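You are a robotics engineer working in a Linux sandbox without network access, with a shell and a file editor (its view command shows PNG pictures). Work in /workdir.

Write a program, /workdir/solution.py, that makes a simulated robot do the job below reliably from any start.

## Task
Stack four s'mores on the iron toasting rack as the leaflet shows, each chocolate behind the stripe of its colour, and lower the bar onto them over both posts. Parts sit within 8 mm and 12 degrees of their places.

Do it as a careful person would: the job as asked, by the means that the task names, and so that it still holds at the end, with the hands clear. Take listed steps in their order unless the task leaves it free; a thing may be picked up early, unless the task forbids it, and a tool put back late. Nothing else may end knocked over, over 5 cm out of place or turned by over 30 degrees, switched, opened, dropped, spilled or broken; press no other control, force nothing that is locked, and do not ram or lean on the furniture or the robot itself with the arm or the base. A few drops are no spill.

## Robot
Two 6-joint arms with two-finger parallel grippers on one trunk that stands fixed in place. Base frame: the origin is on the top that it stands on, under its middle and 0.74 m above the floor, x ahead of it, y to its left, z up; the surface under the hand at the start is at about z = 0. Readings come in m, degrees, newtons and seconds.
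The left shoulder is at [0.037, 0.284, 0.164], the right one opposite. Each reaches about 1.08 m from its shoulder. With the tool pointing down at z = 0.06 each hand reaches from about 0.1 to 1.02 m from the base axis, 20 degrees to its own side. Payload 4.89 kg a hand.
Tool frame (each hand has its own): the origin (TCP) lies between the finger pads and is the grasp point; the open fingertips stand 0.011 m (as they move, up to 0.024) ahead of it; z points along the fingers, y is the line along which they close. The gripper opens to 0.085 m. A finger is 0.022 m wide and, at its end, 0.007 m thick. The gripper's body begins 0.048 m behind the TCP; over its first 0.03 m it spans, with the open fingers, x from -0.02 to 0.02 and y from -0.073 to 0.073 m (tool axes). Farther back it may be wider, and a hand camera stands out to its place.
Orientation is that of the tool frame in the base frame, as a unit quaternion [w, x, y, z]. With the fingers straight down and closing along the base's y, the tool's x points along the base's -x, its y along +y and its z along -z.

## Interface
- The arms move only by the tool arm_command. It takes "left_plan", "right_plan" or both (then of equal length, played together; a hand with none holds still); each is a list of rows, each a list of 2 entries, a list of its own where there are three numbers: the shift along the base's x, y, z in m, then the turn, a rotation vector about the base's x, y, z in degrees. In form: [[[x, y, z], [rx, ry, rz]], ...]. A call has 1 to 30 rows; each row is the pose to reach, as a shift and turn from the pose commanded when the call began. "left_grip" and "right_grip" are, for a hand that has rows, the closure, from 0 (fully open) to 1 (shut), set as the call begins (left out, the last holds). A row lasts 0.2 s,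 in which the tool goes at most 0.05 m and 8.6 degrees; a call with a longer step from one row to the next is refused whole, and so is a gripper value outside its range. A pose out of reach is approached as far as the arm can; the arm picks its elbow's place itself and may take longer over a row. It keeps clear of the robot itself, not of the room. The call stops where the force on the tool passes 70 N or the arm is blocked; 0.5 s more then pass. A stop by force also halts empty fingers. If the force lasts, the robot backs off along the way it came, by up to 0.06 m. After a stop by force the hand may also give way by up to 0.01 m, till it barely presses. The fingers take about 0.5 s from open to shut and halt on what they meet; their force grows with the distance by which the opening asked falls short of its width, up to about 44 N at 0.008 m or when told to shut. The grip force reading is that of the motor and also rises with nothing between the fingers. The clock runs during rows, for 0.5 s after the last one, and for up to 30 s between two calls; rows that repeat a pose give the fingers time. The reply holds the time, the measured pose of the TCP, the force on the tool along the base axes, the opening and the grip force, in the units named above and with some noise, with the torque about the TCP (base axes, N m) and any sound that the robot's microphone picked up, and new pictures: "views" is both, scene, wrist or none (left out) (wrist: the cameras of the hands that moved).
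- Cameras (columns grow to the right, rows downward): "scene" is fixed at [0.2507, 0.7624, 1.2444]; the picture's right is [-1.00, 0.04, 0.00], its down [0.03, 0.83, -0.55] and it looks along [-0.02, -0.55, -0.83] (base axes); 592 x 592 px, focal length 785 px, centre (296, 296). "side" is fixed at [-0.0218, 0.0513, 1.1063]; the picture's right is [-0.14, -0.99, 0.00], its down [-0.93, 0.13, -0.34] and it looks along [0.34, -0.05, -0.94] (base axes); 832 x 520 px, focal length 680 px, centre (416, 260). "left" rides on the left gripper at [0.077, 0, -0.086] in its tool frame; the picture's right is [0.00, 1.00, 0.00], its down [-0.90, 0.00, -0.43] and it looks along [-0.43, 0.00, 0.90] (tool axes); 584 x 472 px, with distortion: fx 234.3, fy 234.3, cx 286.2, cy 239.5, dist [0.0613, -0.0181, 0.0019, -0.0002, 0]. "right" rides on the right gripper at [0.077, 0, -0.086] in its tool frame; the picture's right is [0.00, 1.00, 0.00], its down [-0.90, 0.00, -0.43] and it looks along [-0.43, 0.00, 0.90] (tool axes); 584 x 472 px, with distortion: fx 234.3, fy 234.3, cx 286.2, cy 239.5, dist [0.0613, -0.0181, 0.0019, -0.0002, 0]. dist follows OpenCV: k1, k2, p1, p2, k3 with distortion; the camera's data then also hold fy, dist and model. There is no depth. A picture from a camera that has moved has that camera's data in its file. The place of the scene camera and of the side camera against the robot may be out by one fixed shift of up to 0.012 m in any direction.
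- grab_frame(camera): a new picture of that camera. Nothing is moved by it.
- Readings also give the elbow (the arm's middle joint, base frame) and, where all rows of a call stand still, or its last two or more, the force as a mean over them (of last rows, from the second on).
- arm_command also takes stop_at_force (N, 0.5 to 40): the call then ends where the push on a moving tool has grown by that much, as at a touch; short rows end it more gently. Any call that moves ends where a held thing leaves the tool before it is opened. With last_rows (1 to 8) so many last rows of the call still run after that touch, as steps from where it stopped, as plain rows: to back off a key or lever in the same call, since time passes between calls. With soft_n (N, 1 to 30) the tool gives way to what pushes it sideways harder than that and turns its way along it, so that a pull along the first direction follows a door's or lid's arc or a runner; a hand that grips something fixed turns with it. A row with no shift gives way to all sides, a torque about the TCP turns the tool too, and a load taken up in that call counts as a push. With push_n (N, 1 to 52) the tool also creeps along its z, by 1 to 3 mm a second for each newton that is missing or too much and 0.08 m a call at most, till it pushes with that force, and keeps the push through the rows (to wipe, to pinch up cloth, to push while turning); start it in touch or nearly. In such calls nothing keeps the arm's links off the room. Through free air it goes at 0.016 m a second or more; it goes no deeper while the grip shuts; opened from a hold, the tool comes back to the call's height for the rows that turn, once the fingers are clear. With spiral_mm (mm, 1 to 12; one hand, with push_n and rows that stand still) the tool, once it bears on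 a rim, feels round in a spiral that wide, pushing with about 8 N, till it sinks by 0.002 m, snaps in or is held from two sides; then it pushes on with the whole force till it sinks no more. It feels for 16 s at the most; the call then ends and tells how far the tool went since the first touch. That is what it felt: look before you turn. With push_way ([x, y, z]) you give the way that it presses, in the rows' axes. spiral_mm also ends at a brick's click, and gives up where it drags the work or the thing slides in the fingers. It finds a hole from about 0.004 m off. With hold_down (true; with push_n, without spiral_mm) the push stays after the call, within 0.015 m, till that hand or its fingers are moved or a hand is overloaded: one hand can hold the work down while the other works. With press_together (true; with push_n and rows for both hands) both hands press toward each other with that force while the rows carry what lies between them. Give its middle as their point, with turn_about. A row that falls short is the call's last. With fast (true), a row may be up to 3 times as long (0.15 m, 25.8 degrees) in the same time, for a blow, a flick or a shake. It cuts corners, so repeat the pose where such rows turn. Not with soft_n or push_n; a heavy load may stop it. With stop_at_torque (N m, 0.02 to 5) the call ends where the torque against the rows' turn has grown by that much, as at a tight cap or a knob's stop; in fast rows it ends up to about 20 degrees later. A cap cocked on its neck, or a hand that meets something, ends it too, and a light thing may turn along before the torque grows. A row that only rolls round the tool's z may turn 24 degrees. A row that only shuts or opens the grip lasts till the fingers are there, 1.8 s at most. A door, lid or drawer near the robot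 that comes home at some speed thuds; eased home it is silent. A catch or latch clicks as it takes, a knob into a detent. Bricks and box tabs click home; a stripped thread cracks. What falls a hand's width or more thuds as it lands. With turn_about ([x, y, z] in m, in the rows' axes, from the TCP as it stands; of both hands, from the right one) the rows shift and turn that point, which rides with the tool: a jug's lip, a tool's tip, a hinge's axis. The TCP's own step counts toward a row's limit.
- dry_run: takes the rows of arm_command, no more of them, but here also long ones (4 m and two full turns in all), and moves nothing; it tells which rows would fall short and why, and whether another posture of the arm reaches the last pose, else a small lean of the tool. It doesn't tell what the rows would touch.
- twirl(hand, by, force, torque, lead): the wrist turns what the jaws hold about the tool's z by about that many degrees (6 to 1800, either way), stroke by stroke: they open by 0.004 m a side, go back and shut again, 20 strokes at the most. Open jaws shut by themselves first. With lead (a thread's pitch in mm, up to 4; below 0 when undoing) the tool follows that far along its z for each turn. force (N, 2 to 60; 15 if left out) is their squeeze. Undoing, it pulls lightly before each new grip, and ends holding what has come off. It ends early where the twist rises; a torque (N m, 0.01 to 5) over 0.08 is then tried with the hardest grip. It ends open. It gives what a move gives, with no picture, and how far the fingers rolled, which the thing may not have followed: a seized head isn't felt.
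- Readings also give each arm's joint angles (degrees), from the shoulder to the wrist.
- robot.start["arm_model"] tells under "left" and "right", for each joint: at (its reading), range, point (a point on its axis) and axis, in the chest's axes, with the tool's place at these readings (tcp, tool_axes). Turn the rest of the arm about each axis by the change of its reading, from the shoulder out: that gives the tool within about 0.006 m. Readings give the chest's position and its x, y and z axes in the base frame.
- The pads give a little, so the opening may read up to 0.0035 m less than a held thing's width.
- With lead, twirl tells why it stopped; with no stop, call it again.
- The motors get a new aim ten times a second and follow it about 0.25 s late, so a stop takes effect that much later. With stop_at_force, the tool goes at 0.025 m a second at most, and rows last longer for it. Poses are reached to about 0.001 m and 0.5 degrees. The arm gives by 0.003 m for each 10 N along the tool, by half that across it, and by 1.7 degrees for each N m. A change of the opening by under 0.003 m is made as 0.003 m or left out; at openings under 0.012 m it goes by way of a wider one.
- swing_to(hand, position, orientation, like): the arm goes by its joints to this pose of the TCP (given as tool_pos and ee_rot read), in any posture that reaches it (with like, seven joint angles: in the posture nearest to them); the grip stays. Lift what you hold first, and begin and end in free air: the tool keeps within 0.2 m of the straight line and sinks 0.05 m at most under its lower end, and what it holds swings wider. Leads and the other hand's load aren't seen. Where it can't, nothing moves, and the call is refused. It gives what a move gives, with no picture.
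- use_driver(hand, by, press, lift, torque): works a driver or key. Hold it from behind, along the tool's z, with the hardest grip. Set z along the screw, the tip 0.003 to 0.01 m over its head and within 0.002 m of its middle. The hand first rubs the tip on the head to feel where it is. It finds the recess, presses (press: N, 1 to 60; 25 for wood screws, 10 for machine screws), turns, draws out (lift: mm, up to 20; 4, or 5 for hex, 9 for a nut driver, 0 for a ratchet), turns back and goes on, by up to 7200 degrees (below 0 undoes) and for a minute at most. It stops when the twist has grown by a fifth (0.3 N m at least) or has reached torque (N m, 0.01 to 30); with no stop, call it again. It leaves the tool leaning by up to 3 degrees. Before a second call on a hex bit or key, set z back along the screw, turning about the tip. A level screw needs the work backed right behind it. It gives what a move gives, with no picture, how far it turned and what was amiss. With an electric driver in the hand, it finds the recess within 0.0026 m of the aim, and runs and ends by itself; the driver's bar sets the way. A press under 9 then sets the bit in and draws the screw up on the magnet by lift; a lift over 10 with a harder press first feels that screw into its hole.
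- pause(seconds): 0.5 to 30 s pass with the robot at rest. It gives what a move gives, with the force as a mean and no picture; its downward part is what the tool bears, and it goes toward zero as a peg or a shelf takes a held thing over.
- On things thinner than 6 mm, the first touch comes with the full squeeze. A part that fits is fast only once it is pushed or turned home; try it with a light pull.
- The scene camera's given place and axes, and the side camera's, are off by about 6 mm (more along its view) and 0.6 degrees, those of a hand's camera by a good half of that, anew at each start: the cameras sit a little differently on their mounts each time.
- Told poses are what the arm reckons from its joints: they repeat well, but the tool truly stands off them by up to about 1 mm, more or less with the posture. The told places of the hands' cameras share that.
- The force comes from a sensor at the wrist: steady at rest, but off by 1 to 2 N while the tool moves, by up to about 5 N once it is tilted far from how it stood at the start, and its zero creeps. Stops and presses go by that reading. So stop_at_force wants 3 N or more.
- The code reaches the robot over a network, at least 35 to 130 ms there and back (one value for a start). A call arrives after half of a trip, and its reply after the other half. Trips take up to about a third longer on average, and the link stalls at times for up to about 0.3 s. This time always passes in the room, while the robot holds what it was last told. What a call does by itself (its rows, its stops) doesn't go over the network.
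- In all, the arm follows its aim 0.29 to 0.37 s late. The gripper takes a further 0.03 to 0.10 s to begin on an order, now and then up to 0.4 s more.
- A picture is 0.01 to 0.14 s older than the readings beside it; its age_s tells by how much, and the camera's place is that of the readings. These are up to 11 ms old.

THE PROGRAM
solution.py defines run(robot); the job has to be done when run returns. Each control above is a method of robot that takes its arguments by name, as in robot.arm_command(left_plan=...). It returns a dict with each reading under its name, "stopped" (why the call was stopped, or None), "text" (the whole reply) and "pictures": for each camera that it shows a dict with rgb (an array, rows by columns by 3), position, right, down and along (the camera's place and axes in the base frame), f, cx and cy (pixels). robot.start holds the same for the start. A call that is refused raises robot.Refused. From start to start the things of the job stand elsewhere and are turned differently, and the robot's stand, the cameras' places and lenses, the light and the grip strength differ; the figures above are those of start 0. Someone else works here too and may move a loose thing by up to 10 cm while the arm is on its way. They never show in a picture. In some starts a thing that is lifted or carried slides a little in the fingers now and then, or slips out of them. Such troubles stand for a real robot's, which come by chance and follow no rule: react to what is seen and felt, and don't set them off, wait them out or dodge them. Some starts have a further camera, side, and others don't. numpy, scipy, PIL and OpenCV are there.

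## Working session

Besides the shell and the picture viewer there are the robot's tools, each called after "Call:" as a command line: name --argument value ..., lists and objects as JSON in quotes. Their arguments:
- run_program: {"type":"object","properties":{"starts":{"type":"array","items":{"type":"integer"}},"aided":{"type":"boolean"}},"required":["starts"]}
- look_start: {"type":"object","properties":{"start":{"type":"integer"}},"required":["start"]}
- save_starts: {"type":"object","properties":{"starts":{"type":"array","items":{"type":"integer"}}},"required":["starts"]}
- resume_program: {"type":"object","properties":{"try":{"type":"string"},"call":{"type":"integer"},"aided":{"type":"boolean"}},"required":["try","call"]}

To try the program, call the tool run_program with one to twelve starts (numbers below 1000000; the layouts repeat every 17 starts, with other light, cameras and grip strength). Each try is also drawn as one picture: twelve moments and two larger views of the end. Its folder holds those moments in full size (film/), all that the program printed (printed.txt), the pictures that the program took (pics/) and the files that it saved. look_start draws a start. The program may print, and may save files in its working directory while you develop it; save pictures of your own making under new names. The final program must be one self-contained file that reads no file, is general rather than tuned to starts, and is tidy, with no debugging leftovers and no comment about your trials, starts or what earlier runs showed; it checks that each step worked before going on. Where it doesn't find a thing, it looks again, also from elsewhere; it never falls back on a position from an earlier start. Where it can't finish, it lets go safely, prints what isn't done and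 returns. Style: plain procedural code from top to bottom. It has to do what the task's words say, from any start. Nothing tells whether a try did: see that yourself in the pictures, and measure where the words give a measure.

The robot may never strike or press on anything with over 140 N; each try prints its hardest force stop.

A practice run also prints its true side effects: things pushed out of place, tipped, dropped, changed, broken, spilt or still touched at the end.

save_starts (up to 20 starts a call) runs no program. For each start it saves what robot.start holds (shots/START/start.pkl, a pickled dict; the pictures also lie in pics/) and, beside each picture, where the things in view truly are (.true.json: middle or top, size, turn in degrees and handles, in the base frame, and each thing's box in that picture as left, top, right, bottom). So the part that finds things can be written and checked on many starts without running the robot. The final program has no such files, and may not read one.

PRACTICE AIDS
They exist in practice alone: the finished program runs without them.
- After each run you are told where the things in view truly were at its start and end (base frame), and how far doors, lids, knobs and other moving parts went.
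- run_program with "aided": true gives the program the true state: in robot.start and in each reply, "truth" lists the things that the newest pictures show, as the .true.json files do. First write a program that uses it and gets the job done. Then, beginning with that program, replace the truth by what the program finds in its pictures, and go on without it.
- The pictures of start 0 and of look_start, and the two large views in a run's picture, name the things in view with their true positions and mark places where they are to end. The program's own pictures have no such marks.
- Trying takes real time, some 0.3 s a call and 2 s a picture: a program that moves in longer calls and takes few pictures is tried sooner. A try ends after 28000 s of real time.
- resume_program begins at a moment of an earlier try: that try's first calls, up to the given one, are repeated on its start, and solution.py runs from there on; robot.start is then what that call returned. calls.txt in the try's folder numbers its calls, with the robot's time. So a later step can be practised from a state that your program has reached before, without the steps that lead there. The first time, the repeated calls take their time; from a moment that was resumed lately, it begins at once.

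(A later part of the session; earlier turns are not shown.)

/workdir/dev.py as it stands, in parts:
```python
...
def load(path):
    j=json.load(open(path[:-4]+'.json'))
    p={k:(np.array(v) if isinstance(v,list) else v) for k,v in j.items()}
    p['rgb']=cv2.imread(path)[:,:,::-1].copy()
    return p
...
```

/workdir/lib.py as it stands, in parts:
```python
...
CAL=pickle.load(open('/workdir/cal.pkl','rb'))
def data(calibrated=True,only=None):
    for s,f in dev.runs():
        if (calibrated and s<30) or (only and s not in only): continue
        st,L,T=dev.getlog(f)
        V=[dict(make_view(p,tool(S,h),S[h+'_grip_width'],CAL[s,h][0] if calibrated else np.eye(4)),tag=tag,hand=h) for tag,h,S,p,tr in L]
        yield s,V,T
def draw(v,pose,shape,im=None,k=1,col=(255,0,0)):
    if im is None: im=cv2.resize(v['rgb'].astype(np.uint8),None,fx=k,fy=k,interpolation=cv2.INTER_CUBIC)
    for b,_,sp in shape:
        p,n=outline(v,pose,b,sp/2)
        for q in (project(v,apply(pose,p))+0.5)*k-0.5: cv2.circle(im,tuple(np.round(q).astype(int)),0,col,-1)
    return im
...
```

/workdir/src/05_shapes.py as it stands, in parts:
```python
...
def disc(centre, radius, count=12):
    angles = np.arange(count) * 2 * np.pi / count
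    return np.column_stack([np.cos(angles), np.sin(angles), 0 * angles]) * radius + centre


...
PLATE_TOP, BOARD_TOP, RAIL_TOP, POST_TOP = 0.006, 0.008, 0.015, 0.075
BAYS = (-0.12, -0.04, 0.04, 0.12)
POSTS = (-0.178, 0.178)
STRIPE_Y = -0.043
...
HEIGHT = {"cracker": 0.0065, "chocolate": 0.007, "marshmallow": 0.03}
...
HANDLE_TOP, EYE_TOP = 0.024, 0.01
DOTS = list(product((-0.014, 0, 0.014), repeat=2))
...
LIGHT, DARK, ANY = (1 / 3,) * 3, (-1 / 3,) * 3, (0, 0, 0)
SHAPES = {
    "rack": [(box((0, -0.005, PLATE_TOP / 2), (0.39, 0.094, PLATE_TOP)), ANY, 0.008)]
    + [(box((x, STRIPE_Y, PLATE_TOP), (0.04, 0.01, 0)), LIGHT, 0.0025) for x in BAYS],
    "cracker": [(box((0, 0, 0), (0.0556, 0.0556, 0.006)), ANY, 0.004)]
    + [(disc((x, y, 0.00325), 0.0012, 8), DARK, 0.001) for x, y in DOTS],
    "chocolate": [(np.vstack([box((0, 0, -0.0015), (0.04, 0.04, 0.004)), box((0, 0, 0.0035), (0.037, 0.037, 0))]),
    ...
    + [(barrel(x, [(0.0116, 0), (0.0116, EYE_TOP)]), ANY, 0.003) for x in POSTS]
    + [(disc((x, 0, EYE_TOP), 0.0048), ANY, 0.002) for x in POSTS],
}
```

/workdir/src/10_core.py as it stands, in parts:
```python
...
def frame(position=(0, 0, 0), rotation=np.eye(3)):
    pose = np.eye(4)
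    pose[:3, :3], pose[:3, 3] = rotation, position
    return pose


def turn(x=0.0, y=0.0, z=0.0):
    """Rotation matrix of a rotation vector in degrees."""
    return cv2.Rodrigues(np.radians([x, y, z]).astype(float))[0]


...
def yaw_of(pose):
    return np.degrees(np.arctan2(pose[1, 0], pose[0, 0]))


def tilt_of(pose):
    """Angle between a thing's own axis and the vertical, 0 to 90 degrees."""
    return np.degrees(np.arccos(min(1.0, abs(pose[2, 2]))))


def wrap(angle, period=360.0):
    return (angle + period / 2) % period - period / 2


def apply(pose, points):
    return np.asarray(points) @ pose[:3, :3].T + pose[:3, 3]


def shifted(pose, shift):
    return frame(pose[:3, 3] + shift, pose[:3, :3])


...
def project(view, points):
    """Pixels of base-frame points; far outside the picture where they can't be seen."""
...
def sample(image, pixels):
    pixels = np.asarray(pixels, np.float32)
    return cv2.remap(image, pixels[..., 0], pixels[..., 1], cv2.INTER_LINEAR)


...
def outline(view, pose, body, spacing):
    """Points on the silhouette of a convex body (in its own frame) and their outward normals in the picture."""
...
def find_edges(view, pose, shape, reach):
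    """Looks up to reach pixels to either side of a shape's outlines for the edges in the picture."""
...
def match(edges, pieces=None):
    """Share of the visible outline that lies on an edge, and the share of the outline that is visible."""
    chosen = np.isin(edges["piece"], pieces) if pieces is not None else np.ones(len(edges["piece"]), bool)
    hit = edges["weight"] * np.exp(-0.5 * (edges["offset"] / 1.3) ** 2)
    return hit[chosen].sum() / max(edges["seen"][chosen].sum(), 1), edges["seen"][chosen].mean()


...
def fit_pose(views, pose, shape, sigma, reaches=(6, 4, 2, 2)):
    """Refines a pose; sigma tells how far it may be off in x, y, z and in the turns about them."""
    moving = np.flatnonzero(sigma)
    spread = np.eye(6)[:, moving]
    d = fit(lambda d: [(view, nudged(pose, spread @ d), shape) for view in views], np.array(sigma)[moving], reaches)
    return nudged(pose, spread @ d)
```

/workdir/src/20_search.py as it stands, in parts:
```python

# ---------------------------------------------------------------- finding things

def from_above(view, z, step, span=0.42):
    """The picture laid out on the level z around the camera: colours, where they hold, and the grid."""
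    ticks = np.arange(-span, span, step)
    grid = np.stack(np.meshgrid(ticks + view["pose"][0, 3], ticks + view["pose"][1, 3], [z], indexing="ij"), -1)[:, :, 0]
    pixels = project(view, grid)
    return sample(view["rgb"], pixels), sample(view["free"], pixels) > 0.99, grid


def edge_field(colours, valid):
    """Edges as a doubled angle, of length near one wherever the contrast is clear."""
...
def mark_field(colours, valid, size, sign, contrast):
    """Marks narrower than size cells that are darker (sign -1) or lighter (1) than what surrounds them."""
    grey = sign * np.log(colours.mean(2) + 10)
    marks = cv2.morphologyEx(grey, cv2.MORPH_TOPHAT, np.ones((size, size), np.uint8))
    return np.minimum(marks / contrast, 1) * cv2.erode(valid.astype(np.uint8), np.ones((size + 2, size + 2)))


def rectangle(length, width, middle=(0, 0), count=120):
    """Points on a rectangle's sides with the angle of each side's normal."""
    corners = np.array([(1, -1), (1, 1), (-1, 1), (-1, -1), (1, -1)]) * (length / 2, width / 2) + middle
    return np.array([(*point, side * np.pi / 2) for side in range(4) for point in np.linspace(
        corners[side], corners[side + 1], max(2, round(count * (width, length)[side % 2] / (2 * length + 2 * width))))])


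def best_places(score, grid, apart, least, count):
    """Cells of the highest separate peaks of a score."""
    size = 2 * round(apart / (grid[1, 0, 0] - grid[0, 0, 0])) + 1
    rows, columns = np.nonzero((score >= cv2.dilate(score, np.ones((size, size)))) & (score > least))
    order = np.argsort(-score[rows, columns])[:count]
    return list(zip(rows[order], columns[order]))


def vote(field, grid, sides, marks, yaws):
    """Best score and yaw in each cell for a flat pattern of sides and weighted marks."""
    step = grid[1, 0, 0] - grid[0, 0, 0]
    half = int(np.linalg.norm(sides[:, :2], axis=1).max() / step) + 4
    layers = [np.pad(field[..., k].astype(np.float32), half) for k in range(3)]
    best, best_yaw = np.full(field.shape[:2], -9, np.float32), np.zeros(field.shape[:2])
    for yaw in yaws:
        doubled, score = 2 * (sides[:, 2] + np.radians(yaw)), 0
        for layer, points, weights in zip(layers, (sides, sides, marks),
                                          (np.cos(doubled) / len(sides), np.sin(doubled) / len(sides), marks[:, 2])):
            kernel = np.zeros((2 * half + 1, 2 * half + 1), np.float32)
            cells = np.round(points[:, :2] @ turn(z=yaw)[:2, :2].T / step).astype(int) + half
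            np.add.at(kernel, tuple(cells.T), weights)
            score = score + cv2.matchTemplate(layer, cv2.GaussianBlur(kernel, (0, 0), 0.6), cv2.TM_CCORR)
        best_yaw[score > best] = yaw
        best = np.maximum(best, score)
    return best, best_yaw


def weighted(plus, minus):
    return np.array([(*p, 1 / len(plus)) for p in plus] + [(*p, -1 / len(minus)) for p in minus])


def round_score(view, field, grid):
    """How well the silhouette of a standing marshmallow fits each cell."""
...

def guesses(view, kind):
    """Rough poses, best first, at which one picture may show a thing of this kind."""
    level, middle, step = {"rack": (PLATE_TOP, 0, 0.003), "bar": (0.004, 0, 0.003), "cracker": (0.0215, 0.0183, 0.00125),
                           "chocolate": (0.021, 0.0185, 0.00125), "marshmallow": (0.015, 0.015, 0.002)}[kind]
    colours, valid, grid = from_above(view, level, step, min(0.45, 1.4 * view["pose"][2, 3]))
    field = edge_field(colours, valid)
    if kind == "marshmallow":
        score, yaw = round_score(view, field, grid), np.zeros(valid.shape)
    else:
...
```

View /workdir/v/a.png

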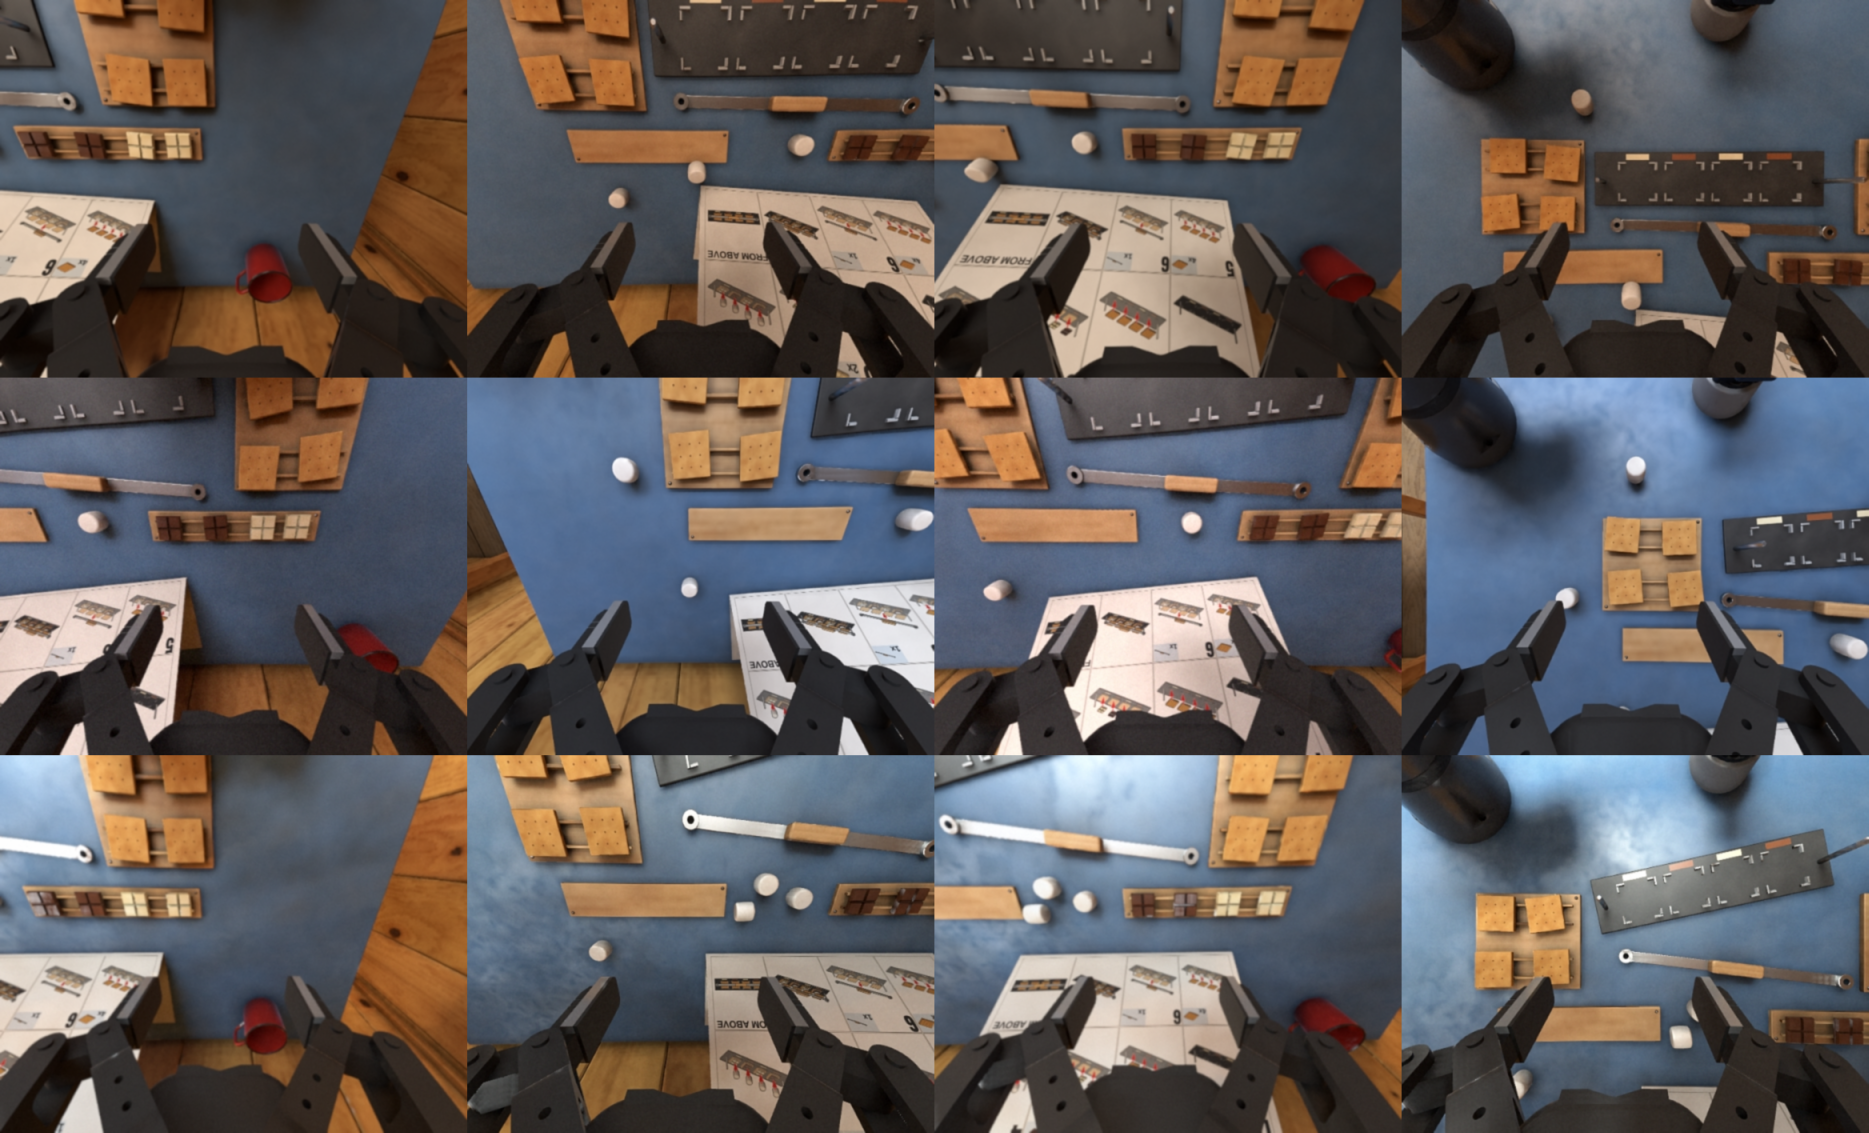

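```bash
cd /workdir; cat > t.py <<'E'
from lib import *
# leaflet geometry: fit x,y,yaw,width,lean on calibrated survey views
def sheet(w,lean,L=0.29,z0=0.0):
    s,c=np.sin(np.radians(lean)),np.cos(np.radians(lean))
    return [(np.array([(t*s,y,z0+t*c) for t in (0,L) for y in (-w/2,w/2)]),LIGHT,0.008)]
ims=[]
for s,V,T in data(True):
    V=V[:8]
    best=[]
    for v in V[:4]:
        colours,valid,grid=from_above(v,0,0.003,0.45)
        white=np.clip(colours.min(2)/np.percentile(v['rgb'].min(2),95),0,1)*valid
        ys=np.linspace(-0.21,0.21,100)
        sides=np.column_stack([0*ys,ys,0*ys])
        marks=weighted([(0.012,y) for y in ys],[(-0.012,y) for y in ys]+[(0.012,s_*y) for s_ in(-1,1) for y in np.linspace(0.225,0.26,20)])
        sc,yaw=vote(np.dstack([edge_field(colours,valid),white]),grid,sides,marks,np.arange(-30,30,1.5))
        best+=[(sc[c],frame((*grid[c][:2],0),turn(z=yaw[c]))) for c in best_places(sc,grid,0.03,0.2,2)]
    best.sort(key=lambda b:-b[0])
    P=best[0][1]
    P=fit_pose(V,P,sheet(0.42,30),(0.01,0.02,0,0,0,2),(14,10,6,4,2))
    out=[]
    for w in (0.41,0.415,0.42,0.425):
      for lean in (28,30,32):
        Q=fit_pose(V,P,sheet(w,lean),(0.01,0.02,0,0,0,2),(4,2))
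        out.append((round(np.mean([match(find_edges(v,Q,sheet(w,lean),2))[0] for v in V[:4]]),2),w,lean))
    print(s,[(round(float(b[0]),2),*(b[1][:2,3]*1000).astype(int).tolist(),round(yaw_of(b[1]))) for b in best[:4]],(P[:2,3]*1000).round(),round(yaw_of(P),1),max(out),flush=True)
    ims.append(draw(V[2],P,sheet(0.42,30))[:,:,::-1])
cv2.imwrite('v/a.png',cv2.resize(np.vstack([np.hstack(ims[i:i+5]) for i in (0,5)]),None,fx=0.6,fy=0.6,interpolation=cv2.INTER_AREA))
E
python3 t.py
```

```text
Traceback (most recent call last):
  File "/workdir/t.py", line 16, in <module>
    sc,yaw=vote(np.dstack([edge_field(colours,valid),white]),grid,sides,marks,np.arange(-30,30,1.5))
           ~~~~^^^^^^^^^^^^^^^^^^^^^^^^^^^^^^^^^^^^^^^^^^^^^^^^^^^^^^^^^^^^^^^^^^^^^^^^^^^^^^^^^^^^^
  File "/workdir/src/20_search.py", line 56, in vote
    np.add.at(kernel, tuple(cells.T), weights)
    ~~~~~~~~~^^^^^^^^^^^^^^^^^^^^^^^^^^^^^^^^^
IndexError: index 147 is out of bounds for axis 1 with size 147
```

```bash
cd /workdir; sed -i 's/half = int(np.linalg.norm(sides\[:, :2\], axis=1).max() \/ step) + 4/half = int(np.linalg.norm(np.vstack([sides, marks])[:, :2], axis=1).max() \/ step) + 4/' src/20_search.py; python3 t.py
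```

```text
34 [(1.59, 506, -72, 3), (1.54, 506, -73, 3), (1.13, 510, -120, 3), (1.12, 507, -69, 3)] [508. -77.] 3.3 (np.float64(0.87), 0.42, 28)
35 [(1.54, 523, 94, 4), (1.48, 521, 101, 6), (1.25, 513, 173, 6), (1.01, 352, 28, -3)] [522. 101.] 5.4 (np.float64(0.81), 0.42, 28)
37 [(1.54, 530, 81, -4), (1.5, 527, 63, -4), (1.11, 335, -2, 0), (1.0, 536, 188, -4)] [528.  67.] -4.8 (np.float64(0.89), 0.42, 28)
39 [(1.58, 543, 34, 0), (1.56, 541, 24, 0), (0.89, 539, 170, 2), (0.87, 322, 39, -7)] [542.  28.] 0.6 (np.float64(0.79), 0.42, 28)
41 [(1.55, 528, 29, 0), (1.52, 529, 19, 2), (0.97, 527, 172, 2), (0.95, 530, 49, 2)] [530.  24.] 0.8 (np.float64(0.92), 0.42, 28)
43 [(1.56, 559, 123, 6), (1.48, 560, 105, 6), (1.36, 553, 173, 6), (1.36, 556, 140, 6)] [559. 127.] 6.3 (np.float64(0.92), 0.42, 28)
44 [(1.42, 499, 132, -6), (1.28, 496, 99, -6), (1.18, 506, 201, -6), (1.17, 277, 45, 0)] [501. 136.] -5.5 (np.float64(0.84), 0.42, 28)
47 [(1.54, 538, 88, 0), (1.48, 538, 81, 0), (1.15, 535, 188, 0), (1.04, 328, 12, -6)] [537.  83.] 0.4 (np.float64(0.88), 0.42, 28)
48 [(1.64, 520, 81, -3), (1.55, 522, 78, -3), (1.1, 526, 203, -3), (1.09, 523, 143, -3)] [521.  78.] -2.8 (np.float64(0.89), 0.42, 28)
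49 [(1.55, 545, -32, 4), (1.53, 543, -38, 3), (1.11, 269, -26, -9), (1.06, 552, -164, 3)] [545. -33.] 4.0 (np.float64(0.82), 0.42, 28)
```

View /workdir/v/a.png

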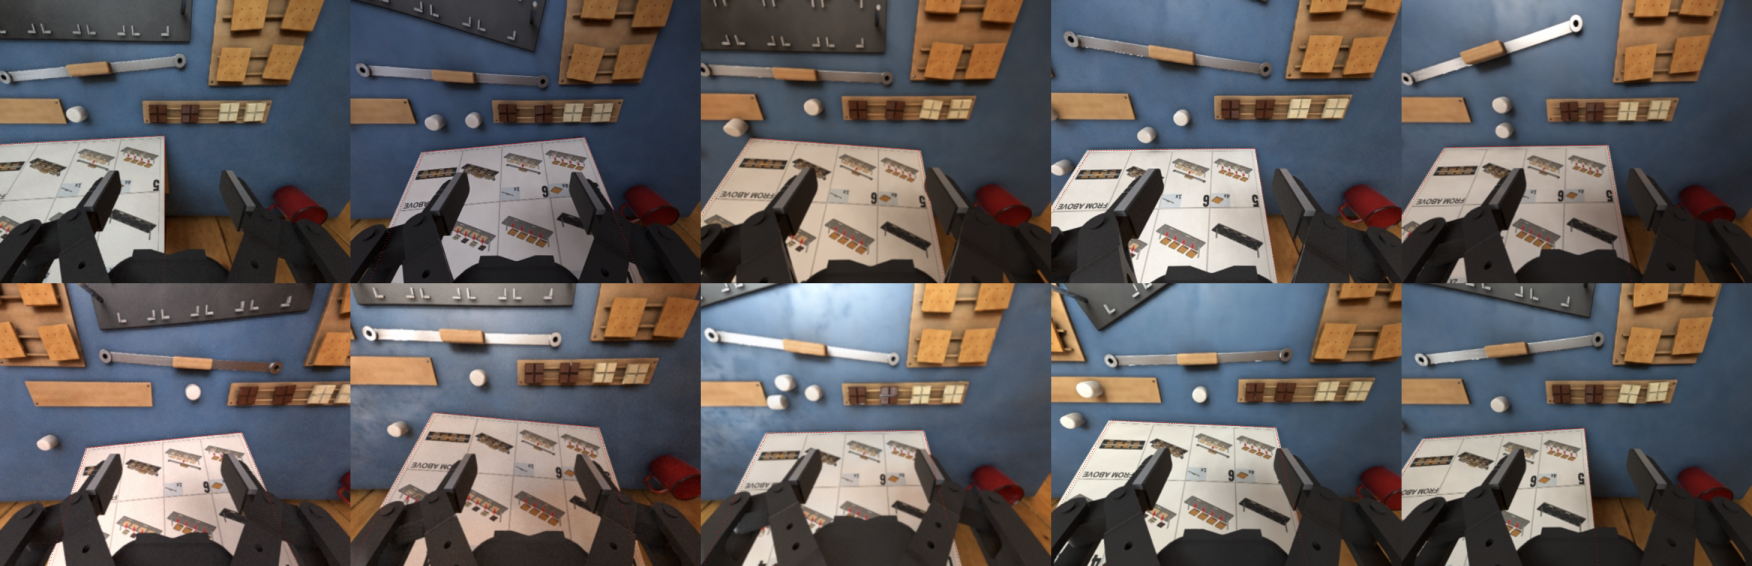

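```bash
cd /workdir; python3 - <<'E'
s=open('src/05_shapes.py').read()
s=s.replace('''    + [(disc((x, 0, EYE_TOP), 0.0048), ANY, 0.002) for x in POSTS],
}''','''    + [(disc((x, 0, EYE_TOP), 0.0048), ANY, 0.002) for x in POSTS],
    "leaflet": [(np.array([(0, -0.21, 0), (0, 0.21, 0), (0.137, -0.21, 0.265), (0.137, 0.21, 0.265)]), LIGHT, 0.008)],
}''')
open('src/05_shapes.py','w').write(s)
s=open('src/20_search.py').read()
s=s[:s.index('def guesses(')]+'''def pattern(kind, view, colours, valid):
    """How a flat thing looks from above: its marks in the picture, its sides, its weighted marks, its yaws."""
    if kind == "cracker":
        between = list(product((-0.021, -0.007, 0.007, 0.021), repeat=2))
        return (mark_field(colours, valid, 5, -1, 0.08), rectangle(0.055, 0.055), weighted(DOTS, between),
                np.arange(0, 90, 6))
    if kind == "chocolate":
        groove = np.linspace(-0.016, 0.016, 12)
        marks = weighted([(t, 0) for t in groove] + [(0, t) for t in groove],
                         list(product((-0.013, -0.007, 0.007, 0.013), repeat=2)))
        return mark_field(colours, valid, 7, -1, 0.2), rectangle(0.039, 0.039), marks, np.arange(0, 90, 7.5)
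    if kind == "rack":
        along = [x + t for x in BAYS for t in np.linspace(-0.014, 0.014, 5)]
        brackets = [(x + a, b) for x in BAYS for a, b in product((-0.03, 0.03), repeat=2)]
        marks = weighted(brackets + [(x, STRIPE_Y) for x in along], [(x, -STRIPE_Y - 0.008) for x in along])
        return (mark_field(colours, valid, 7, 1, 0.3), rectangle(0.39, 0.094, (0, -0.005), 300), marks,
                np.arange(0, 360, 2.5))
    if kind == "bar":
        eyes = [(x + 0.0115 * np.cos(a), 0.0115 * np.sin(a), a) for x in POSTS for a in np.arange(0, 6.28, 0.16)]
        marks = weighted([(x, 0) for x in POSTS], [(x, 0) for x in BAYS]) * (1, 1, 0.3)
        return (mark_field(colours, valid, 5, -1, 0.5), np.vstack([rectangle(0.33, 0.0166, count=200), eyes]), marks,
                np.arange(0, 180, 1.5))
    foot = np.linspace(-0.21, 0.21, 100)
    beside = [(0.012, side * y) for side in (-1, 1) for y in np.linspace(0.225, 0.26, 20)]
    white = np.minimum(colours.min(2) / np.percentile(view["rgb"].min(2), 95), 1) * valid
    return (white, np.column_stack([0 * foot, foot, 0 * foot]),
            weighted([(0.012, y) for y in foot], [(-0.012, y) for y in foot] + beside), np.arange(-45, 45, 2))


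def guesses(view, kind):
    """Rough poses, best first, at which one picture may show a thing of this kind."""
    level, middle, step, least, count = SEARCH[kind]
    colours, valid, grid = from_above(view, level, step, min(0.45, 1.4 * view["pose"][2, 3]))
    field = edge_field(colours, valid)
    if kind == "marshmallow":
        score, yaw = round_score(view, field, grid), np.zeros(valid.shape)
    else:
        marked, *rest = pattern(kind, view, colours, valid)
        score, yaw = vote(np.dstack([field, marked]), grid, *rest)
    return [(score[cell], frame((*grid[cell][:2], middle), turn(z=yaw[cell])))
            for cell in best_places(score, grid, 0.02, least, count)]


def showing(views, pose, shape, share=0.6):
    """The views in which the gripper and the picture's border leave enough of a shape free."""
    points = apply(pose, np.vstack([body for body, _, _ in shape]))
    return [view for view in views if sample(view["free"], project(view, points)[None]).mean() >= share]


def quality(views, pose, shape, reach=2):
    """How well a shape lies on the edges in the two views that suit it best, 0 to 1."""
    matches = sorted(match(find_edges(view, pose, shape, reach))[0] for view in views)[-2:]
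    return 0.0 if not matches else np.mean(matches) * (1 if len(matches) == 2 else 0.85)


def levelled(pose):
    return frame(pose[:3, 3], turn(z=yaw_of(pose)))


def settle(views, pose, kind):
    """Fits a piece of food in all directions; where it stands level or on a known top, it is held to that."""
    shape, sigma = SHAPES[kind], np.array([0.004, 0.004, 0.004, 8, 8, 8])
    pose = fit_pose(views, pose, shape, sigma, (3, 2))
    if tilt_of(pose) < (11 if kind == "marshmallow" else 6):
        sigma[3:5] = 0
        pose = fit_pose(views, levelled(pose), shape, sigma, (2,))
        off = np.array([0, BOARD_TOP, RAIL_TOP]) + HEIGHT[kind] / 2 - pose[2, 3]
        if np.abs(off).min() < 0.003:
            sigma[2] = 0
            pose = fit_pose(views, shifted(pose, (0, 0, off[np.abs(off).argmin()])), shape, sigma, (2,))
    return pose


def confirm(views, view, guess, kind):
    """Works a guess from one view out in all views; gives the pose and its quality."""
    shape, eye = SHAPES[kind], view["pose"][:3, 3]
    views = showing(views, guess, shape, 0.6 if kind in HEIGHT else 0.3)
    if not views:
        return guess, 0.0
    if kind not in HEIGHT:
        pose = fit_pose(views, guess, shape, (0.01, 0.01, 0, 0, 0, 3), (12, 8, 5, 3, 2))
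        return pose, quality(views, pose, shape)
    ray = (guess[:3, 3] - eye) / (guess[2, 3] - eye[2])
    on_ray = [frame(eye + ray * (z + HEIGHT[kind] / 2 - eye[2]), guess[:3, :3]) for z in np.arange(0, 0.04, 0.0075)]
    pose = max(on_ray, key=lambda p: sum(match(find_edges(v, p, shape, 3))[0] for v in views))
    pose = fit_pose(views, pose, shape, (0.005, 0.005, 0.005, 0, 0, 8), (5, 3))
    if kind == "marshmallow":
        axes = [np.eye(3)] + [turn(z=yaw) @ turn(y=90) for yaw in (0, 45, 90, 135)]
        tried = [fit_pose(views, frame(pose[:3, 3], rotation), shape, (0.004, 0.004, 0.004, 20, 20, 20), (4, 3))
                 for rotation in axes]
        pose = max(tried, key=lambda p: sum(match(find_edges(v, p, shape, 2))[0] for v in views))
    pose = settle(views, pose, kind)
    return pose, quality(views, pose, shape)


def find(views, kind, count, taken=()):
    """Up to count things of a kind, apart from each other and from the poses that are taken."""
    found, tried = [], []
    for _, view, guess in sorted(((score, view, guess) for view in views for score, guess in guesses(view, kind)),
                                 key=lambda entry: -entry[0]):
        if any(gap(guess, other) < 0.008 for other in tried) or any(gap(guess, other) < 0.02 for _, other in found):
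            continue
        tried.append(guess)
        pose, good = confirm(views, view, guess, kind)
        print('   ', kind, round(float(_), 2), (pose[:3, 3] * 1000).round(1), round(yaw_of(pose), 1), 'tilt', round(tilt_of(pose)), 'q', round(good, 2))
        others = [*taken, *(other for _, other in found)]
        if good > 0.5 and all(np.linalg.norm(pose[:3, 3] - other[:3, 3]) > 0.015 for other in others):
            found.append((good, pose))
    return [pose for _, pose in sorted(found, key=lambda entry: -entry[0])[:count]]
'''
s=s.replace('''# ---------------------------------------------------------------- finding things
''','''# ---------------------------------------------------------------- finding things

# Level of a thing's pattern, level of its origin, size of a cell, least score, most guesses in a picture.
SEARCH = {"rack": (PLATE_TOP, 0, 0.003, 0.9, 1), "bar": (0.004, 0, 0.003, 0.55, 1), "leaflet": (0, 0, 0.004, 1.1, 1),
          "cracker": (0.0215, 0.0183, 0.00125, 0.9, 10), "chocolate": (0.021, 0.0185, 0.00125, 0.9, 6),
          "marshmallow": (0.015, 0.015, 0.002, 0.45, 6)}

''')
open('src/20_search.py','w').write(s)
E
cat > t.py <<'E'
from lib import *
import sys
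cv2.setNumThreads(1)
NAME={'rack':'iron','cracker':'graham','chocolate':'choc','marshmallow':'marsh'}
only=eval(sys.argv[1])
for s,V,T in data(True,only=only):
    for kind,n in (('marshmallow',4),('chocolate',4),('cracker',8),('bar',1)):
        t0=time.time()
        print(s,kind)
        F=find(V[:8],kind,n)
        TT=[t for t in T if NAME.get(kind,'zzz') in t['name']]
        for t in TT:
            P=min(F,key=lambda P:np.linalg.norm(P[:3,3]-t['centre']))
            print('  err',((P[:3,3]-t['centre'])*1000).round(1),round(wrap(yaw_of(P)-t['yaw'],90),1),t['tilt'],round(tilt_of(P)))
        print('  time',round(time.time()-t0,1),flush=True)
E
(timeout 560 python3 t.py [37] > o1.txt &  timeout 560 python3 t.py [47] > o2.txt; wait); cat o1.txt o2.txt
```

```text
37 marshmallow
    marshmallow 0.92 [ 530.1 -298.    15. ] -3.6 tilt 0 q 0.92
    marshmallow 0.87 [430.5  25.   15. ] -4.4 tilt 0 q 0.98
    marshmallow 0.86 [ 476.9 -149.9   18.6] 5.3 tilt 21 q 0.97
    marshmallow 0.75 [ 158.3 -230.2   15. ] 1.0 tilt 0 q 0.91
    marshmallow 0.54 [422.4 338.7  16.1] 40.7 tilt 85 q 0.79
    marshmallow 0.52 [765.4 454.6  11.1] 1.8 tilt 0 q 0.71
    marshmallow 0.48 [422.8 280.2  18.6] 10.5 tilt 12 q 0.76
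    marshmallow 0.48 [ 366.7 -169.8   15. ] 4.0 tilt 0 q 0.47
    marshmallow 0.47 [375.6 178.4  23.2] 4.2 tilt 11 q 0.45
    marshmallow 0.47 [452.3 348.9   6.2] 42.5 tilt 75 q 0.78
  err [ 0.5 -0.   0. ] -13.4 0 0
  err [ 0.3 -0.2  0. ] 17.0 0 0
  err [-0.1  0.1 -0.4] -0.7 21 21
  time 9.3
37 chocolate
    chocolate 1.78 [435.3 339.4  18.5] -0.1 tilt 0 q 0.86
    chocolate 1.72 [435.6 279.7  18.5] 84.1 tilt 0 q 0.85
    chocolate 1.65 [435.5 120.6  18.5] 0.1 tilt 0 q 0.9
    chocolate 1.56 [436.7 201.   18.5] -3.8 tilt 0 q 0.9
    chocolate 1.33 [435.2 360.   18.5] 0.2 tilt 0 q 0.65
    chocolate 1.04 [241.7 315.7  21.6] -1.8 tilt 0 q 0.54
  err [ 0.5  0.6 -0.5] 0.1 0 0
  err [ 0.6 -0.3 -0.5] -0.9 0 0
  err [ 0.7  0.  -0.5] 0.2 0 0
  err [ 0.3 -0.6 -0.5] -0.1 0 0
  time 8.6
37 cracker
    cracker 1.72 [ 259.3 -263.4   18.2] 84.5 tilt 0 q 0.9
    cracker 1.66 [348.4 360.5  18.2] 0.1 tilt 0 q 0.92
    cracker 1.65 [ 247.3 -348.7   18.2] -0.3 tilt 0 q 0.89
    cracker 1.6 [346.8 284.4  18.2] 84.3 tilt 0 q 0.9
    cracker 1.6 [ 339.1 -360.7   18.2] 5.2 tilt 0 q 0.92
    cracker 1.54 [249.5 266.9  18.2] 87.9 tilt 0 q 0.82
    cracker 1.49 [ 341.4 -271.1   18.2] -1.9 tilt 0 q 0.9
    cracker 1.48 [262.6 363.7  18.2] 85.9 tilt 0 q 0.85
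    cracker 1.14 [437.1 345.3   7.4] -0.2 tilt 0 q 0.48
    cracker 1.03 [437.1 334.9   7.2] 0.0 tilt 0 q 0.47
    cracker 0.96 [348.6 312.5  18.2] -2.7 tilt 0 q 0.47
    cracker 0.93 [574.2  92.3  25. ] 51.5 tilt 0 q 0.4
    cracker 0.93 [433.4 181.2  27.2] 87.4 tilt 0 q 0.44
    cracker 0.91 [437.  119.2   1.8] 0.6 tilt 9 q 0.48
    cracker 0.91 [ 248.2 -320.5   18.2] -3.0 tilt 0 q 0.6
    cracker 0.91 [435.6 289.6  18.2] 0.3 tilt 0 q 0.49
  err [0.8 0.4 0.3] 0.3 0 0
  err [0.4 0.5 0.3] 0.1 0 0
  err [-0.5 -0.1  0.3] 0.9 0 0
  err [ 0.6 -0.3  0.3] -0.1 0 0
  err [ 0.4 -0.1  0.3] 0.1 0 0
  err [0.1 0.3 0.3] 0.2 0 0
  err [ 0.3 -0.4  0.3] -0.5 0 0
  err [0.3 0.3 0.3] -0.3 0 0
  time 16.7
37 bar
    bar 0.96 [368.    3.6   0. ] 88.4 tilt 0 q 0.87
  time 19.5
47 marshmallow
    marshmallow 0.88 [ 524.8 -323.3   15. ] 2.3 tilt 0 q 0.98
    marshmallow 0.86 [406.6 -35.1  15. ] 2.9 tilt 0 q 0.95
    marshmallow 0.85 [428.7  21.6  15. ] -2.0 tilt 0 q 0.96
    marshmallow 0.74 [450.4 -64.9  16. ] 60.5 tilt 84 q 0.97
    marshmallow 0.48 [255.5 320.5  19.9] -160.3 tilt 87 q 0.77
    marshmallow 0.46 [436.2 348.3  11.8] -5.7 tilt 29 q 0.76
    marshmallow 0.45 [ 342.5 -316.8   13.1] 121.5 tilt 79 q 0.89
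  err [-0.3 -0.4  0. ] -23.0 0 0
  err [-0.2 -0.3  0. ] -26.7 0 0
  err [-0.4 -0.1  0. ] -8.1 0 0
  time 8.0
47 chocolate
    chocolate 1.75 [434.5 266.1  18.5] -0.4 tilt 0 q 0.8
    chocolate 1.72 [434.6 338.5  18.5] 0.1 tilt 0 q 0.83
    chocolate 1.61 [434.7 193.2  18.5] 0.0 tilt 0 q 0.86
    chocolate 1.61 [434.6 120.1  18.5] 0.1 tilt 0 q 0.89
    chocolate 1.19 [434.9 359.8  18.5] -1.4 tilt 0 q 0.58
    chocolate 0.99 [332.5 309.3  22.1] 1.4 tilt 0 q 0.48
    chocolate 0.93 [333.2 325.5  22.2] -3.2 tilt 0 q 0.47
  err [-0.4  0.1 -0.5] 0.1 0 0
  err [-0.5 -0.9 -0.5] -0.4 0 0
  err [-0.3  0.2 -0.5] 0.0 0 0
  err [-0.4 -1.5 -0.5] 0.1 0 0
  time 9.1
47 cracker
    cracker 1.63 [ 341.1 -362.7   18.2] 0.4 tilt 0 q 0.93
    cracker 1.6 [ 252.6 -359.4   18.2] -1.2 tilt 0 q 0.9
    cracker 1.56 [340.9 358.2  18.2] 0.9 tilt 0 q 0.8
    cracker 1.52 [339.5 276.7  18.2] 85.1 tilt 0 q 0.79
    cracker 1.47 [ 252.3 -283.2   18.2] 8.3 tilt 0 q 0.9
    cracker 1.44 [ 337.5 -272.9   18.2] 1.9 tilt 0 q 0.93
    cracker 1.41 [257.  366.2  18.2] 2.1 tilt 0 q 0.81
    cracker 1.25 [258.3 274.   18.2] 87.4 tilt 0 q 0.74
    cracker 1.08 [436.  345.1  11.2] 0.4 tilt 0 q 0.47
    cracker 1.0 [437.2 284.1   3.2] -0.6 tilt 0 q 0.45
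    cracker 0.94 [434.8 311.7  18.2] -0.7 tilt 0 q 0.42
  err [-0.5 -0.3  0.3] -0.9 0 0
  err [-0.1 -0.8  0.3] -0.1 0 0
  err [-0.7  0.   0.3] 0.4 0 0
  err [-0.  -0.8  0.3] 0.1 0 0
  err [-0.5  0.1  0.3] -0.1 0 0
  err [-0.9 -0.7  0.3] 0.4 0 0
  err [-0.7 -0.2  0.3] 0.3 0 0
  err [-0.4 -0.4  0.3] -0.2 0 0
  time 15.4
47 bar
    bar 0.89 [339.8  22.9   0. ] 83.7 tilt 0 q 0.9
  time 13.9
```

```bash
cd /workdir; cat > t.py <<'E'
from lib import *
import sys
cv2.setNumThreads(1)
only=eval(sys.argv[1])
out=[]
for s,V,T in data(True,only=only):
    V=V[:8]
    for kind in ('marshmallow','chocolate','cracker'):
        tried=[]
        for sc,view,guess in sorted(((sc,v,g) for v in V for sc,g in guesses(v,kind)),key=lambda e:-e[0]):
            if any(gap(guess,o)<0.012 for o in tried): continue
            tried.append(guess)
            P,q=confirm(V,view,guess,kind)
            out.append((s,kind,float(sc),P,q))
pickle.dump(out,open(sys.argv[2],'wb'))
E
(timeout 570 python3 t.py [34,35,37,39,41] c1.pkl &  timeout 570 python3 t.py [43,44,47,48,49] c2.pkl; wait)
cat > t2.py <<'E'
from lib import *
C=pickle.load(open('c1.pkl','rb'))+pickle.load(open('c2.pkl','rb'))
NAME={'cracker':'graham','chocolate':'choc','marshmallow':'marsh'}
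R={k:[] for k in NAME}
for s,V,T in data(True):
    V=V[:8]
    for s2,kind,sc,P,q in C:
        if s2!=s: continue
        shape=SHAPES[kind]; W=showing(V,P,shape)
        if not W: continue
        true=any(NAME[kind] in t['name'] and np.linalg.norm(P[:3,3]-t['centre'])<0.004 for t in T)
        E=[find_edges(v,P,shape,2) for v in W]
        top=lambda x:np.mean(sorted(x)[-2:])
        if kind=='marshmallow':
            f=[]
            for v in W:
                pts,_=outline(v,P,shape[0][0],0.003)
                px=project(v,apply(P,pts[None]*np.array([0.2,0.4,0.6,0.75])[:,None,None]))
                c=sample(v['rgb'],px).reshape(-1,3)
                white=np.percentile(v['rgb'].reshape(-1,3),97,axis=0)
                rel=c/white
                ring=sample(v['rgb'],project(v,apply(P,pts*1.2))[None])[0]; inner=sample(v['rgb'],project(v,apply(P,pts*0.8))[None])[0]
                f.append((np.median(c.min(1)/c.max(1)),np.median(rel.min(1)),np.std(c.mean(1))/c.mean(),np.mean(inner[:,0]>ring[:,0]+8),match(find_edges(v,P,[(shape[0][0],LIGHT,0.002)],2))[0]))
            R[kind].append((true,s,*(P[:2,3]*1000),tilt_of(P),sc,q,*np.median(f,0)))
        else:
            n=len(shape)
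            R[kind].append((true,s,sc,q,top([match(e,[0])[0] for e in E]),top([match(e,list(range(1,n)))[0] for e in E])))
for k in ('cracker','chocolate'):
    A=np.array(R[k]); print(k,'true min',A[A[:,0]==1].min(0),'false max',A[A[:,0]==0].max(0))
    print('  product true',np.sort((A[:,4]*A[:,5])[A[:,0]==1])[:6],'false',np.sort((A[:,4]*A[:,5])[A[:,0]==0])[-6:])
A=np.array(R['marshmallow']); print('true min',A[A[:,0]==1].min(0),'max',A[A[:,0]==1].max(0))
B=A[A[:,0]==0]; print(B[np.argsort(-B[:,-1])][:32])
E
python3 t2.py
```

```text
cracker true min [ 1.   34.    1.25  0.68  0.68  0.72] false max [ 0.   49.    1.14  0.65  0.83  0.79]
  product true [0.5  0.61 0.62 0.64 0.65 0.66] false [0.29 0.31 0.31 0.34 0.37 0.39]
chocolate true min [ 1.   34.    1.48  0.8   0.81  0.77] false max [ 0.   49.    1.78  0.79  0.99  0.84]
  product true [0.64 0.67 0.68 0.69 0.7  0.7 ] false [0.38 0.4  0.41 0.41 0.43 0.83]
true min [   1.     34.    133.67 -472.49    0.      0.6     0.76     nan    0.66    0.09    0.73    0.49] max [  1.    49.   554.8  199.25  84.24   0.92   0.98    nan   1.11   0.34   1.     0.98]
[[   0.     47.    450.42  -64.94   84.04    0.74    0.97    0.88    0.86    0.17    1.      0.94]
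 [   0.     44.    517.94 -160.14    0.      0.9     0.96    0.77    0.87    0.14    1.      0.91]
 [   0.     49.    511.52 -413.68    0.      0.92    0.93    0.82    1.06    0.18    0.98    0.89]
 [   0.     37.    530.08 -298.04    0.      0.92    0.92    0.7     1.02    0.15    1.      0.89]
 [   0.     48.    461.73 -295.1    85.46    0.75    0.92    0.85    1.06    0.19    1.      0.88]
 [   0.     41.    440.27 -415.78    0.      0.92    0.92    0.88    1.05    0.08    1.      0.87]
 [   0.     35.    439.13 -268.84    0.      0.72    0.88    0.88    1.02    0.12    0.91    0.86]
 [   0.     35.    439.13 -268.85    0.      0.86    0.88    0.88    1.02    0.13    0.91    0.85]
 [   0.     39.    585.56 -253.43    0.      0.88    0.87    0.89    0.82    0.24    0.97    0.83]
 [   0.     34.    157.43 -239.35    0.      0.79    0.92    0.88    0.63    0.17    1.      0.77]
 [   0.     43.    140.27 -142.71    0.      0.68    0.91    0.96    1.06    0.3     1.      0.64]
 [   0.     37.    422.78  280.23   11.94    0.48    0.76    0.59    0.68    0.18    0.71    0.55]
 [   0.     37.    422.44  338.65   84.93    0.54    0.79    0.58    0.67    0.19    0.73    0.51]
 [   0.     34.    437.52  156.59   88.3     0.47    0.83    0.54    0.27    0.33    0.56    0.49]
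 [   0.     39.    718.58  501.09   14.96    0.59    0.73    0.68    0.22    0.11    0.55    0.48]
 [   0.     34.    766.64  453.65   11.68    0.52    0.76    0.66    0.28    0.12    0.52    0.46]
 [   0.     39.    420.56  390.66   16.28    0.48    0.7     0.67    0.62    0.21    0.71    0.44]
 [   0.     48.    342.26  409.73    0.      0.48    0.74    0.48    0.27    0.15    0.47    0.43]
 [   0.     34.    342.69 -317.84   78.63    0.49    0.83    0.62    0.47    0.11    0.47    0.42]
 [   0.     35.    256.02 -318.51    0.      0.51    0.74    0.53    0.32    0.16    0.35    0.41]
 [   0.     49.    441.41  231.61   89.69    0.46    0.76     nan    0.31    0.21    0.42    0.41]
 [   0.     49.    438.36  157.66   88.66    0.46    0.8     0.44    0.17    0.38    0.48    0.39]
 [   0.     48.    440.95  453.03   79.72    0.55    0.69    0.67    0.56    0.26    0.47    0.37]
 [   0.     37.    765.39  454.56    0.      0.52    0.71    0.78    0.23    0.11    0.42    0.37]
 [   0.     34.    432.07  348.02   74.8     0.49    0.85    0.74    0.74    0.34    0.38    0.35]
 [   0.     39.    438.18  400.16   88.16    0.56    0.73    0.67    0.62    0.32    0.42    0.33]
 [   0.     49.    765.34  453.95    0.      0.57    0.71    0.67    0.21    0.16    0.44    0.33]
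 [   0.     39.    606.57  211.49   88.65    0.47    0.59    0.84    0.71    0.23    0.28    0.33]
 [   0.     47.    436.22  348.34   28.51    0.46    0.76    0.65    0.6     0.27    0.47    0.32]
 [   0.     37.    438.54  348.78   83.49    0.48    0.76    0.57    0.64    0.3     0.4     0.31]
 [   0.     35.    765.16  451.79    0.      0.49    0.74    0.65    0.15    0.16    0.44    0.3 ]
 [   0.     44.    679.27  506.19   15.2     0.55    0.75    0.71    0.14    0.11    0.36    0.29]]/workdir/t2.py:23: RuntimeWarning: invalid value encountered in divide
  f.append((np.median(c.min(1)/c.max(1)),np.median(rel.min(1)),np.std(c.mean(1))/c.mean(),np.mean(inner[:,0]>ring[:,0]+8),match(find_edges(v,P,[(shape[0][0],LIGHT,0.002)],2))[0]))
```

```bash
cd /workdir; cat > t2.py <<'E'
from lib import *
for s,V,T in data(True):
    V8=V[:8]; row=[]
    for t in sorted([t for t in T if 'choc' in t['name']],key=lambda t:t['name']):
        P=frame(t['centre'],turn(z=t['yaw']))
        pts=apply(P,[(x,y,0.0035) for x in (-0.012,-0.008,0.008,0.012) for y in (-0.012,-0.008,0.008,0.012)])
        L=[np.median(sample(v['rgb'],project(v,pts)[None])[0,:,1]) for v in showing(V8,P,SHAPES['chocolate'],0.95)]
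        row.append((t['name'][0],int(min(L)),int(np.median(L)),int(max(L))))
    r=[t for t in T if 'iron' in t['name']][0]
    P=CAL[s,'left'][1]; st=[]
    for x in BAYS:
        pts=apply(P,[(x+d,STRIPE_Y-0.0005,PLATE_TOP) for d in np.linspace(-0.014,0.014,8)])
        L=[np.median(sample(v['rgb'],project(v,pts)[None])[0,:,1]) for v in V if v['tag'] in('survey','calib') and sample(v['free'],project(v,pts)[None]).min()>0.99]
        st.append((int(min(L)),int(np.median(L)),int(max(L))))
    print(s,row,'|',st)
E
python3 t2.py
```

```text
34 [('m', 42, 52, 96), ('m', 50, 54, 74), ('w', 181, 217, 253), ('w', 176, 217, 241)] | [(107, 123, 154), (216, 250, 254), (129, 146, 158), (214, 254, 254)]
35 [('m', 31, 37, 60), ('m', 30, 35, 45), ('w', 140, 156, 173), ('w', 129, 148, 154)] | [(59, 72, 96), (169, 191, 208), (87, 103, 114), (199, 214, 251)]
37 [('m', 32, 38, 66), ('m', 32, 37, 46), ('w', 168, 178, 189), ('w', 157, 160, 176)] | [(59, 68, 91), (163, 183, 197), (65, 79, 93), (161, 179, 188)]
39 [('m', 29, 48, 60), ('m', 46, 50, 54), ('w', 180, 189, 198), ('w', 167, 182, 188)] | [(65, 88, 163), (166, 223, 253), (51, 71, 117), (199, 216, 254)]
41 [('m', 29, 41, 70), ('m', 28, 38, 51), ('w', 171, 181, 190), ('w', 151, 157, 164)] | [(86, 112, 135), (209, 231, 254), (67, 77, 161), (176, 196, 248)]
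43 [('m', 44, 44, 45), ('m', 38, 40, 45), ('w', 158, 175, 195), ('w', 153, 153, 153)] | [(65, 78, 95), (224, 237, 254), (87, 125, 135), (225, 237, 254)]
44 [('m', 47, 60, 96), ('m', 53, 95, 138), ('w', 166, 171, 177), ('w', 120, 133, 141)] | [(101, 111, 181), (224, 247, 254), (123, 159, 224), (224, 254, 254)]
47 [('m', 40, 62, 135), ('m', 38, 57, 110), ('w', 216, 218, 220), ('w', 186, 199, 203)] | [(106, 136, 254), (236, 253, 254), (114, 184, 254), (232, 254, 254)]
48 [('m', 50, 51, 60), ('m', 45, 47, 49), ('w', 168, 173, 182), ('w', 155, 164, 168)] | [(89, 179, 204), (212, 254, 254), (87, 114, 189), (204, 223, 254)]
49 [('m', 22, 41, 65), ('m', 22, 39, 49), ('w', 173, 178, 183), ('w', 165, 166, 179)] | [(57, 76, 126), (162, 198, 252), (76, 101, 163), (171, 202, 254)]
```

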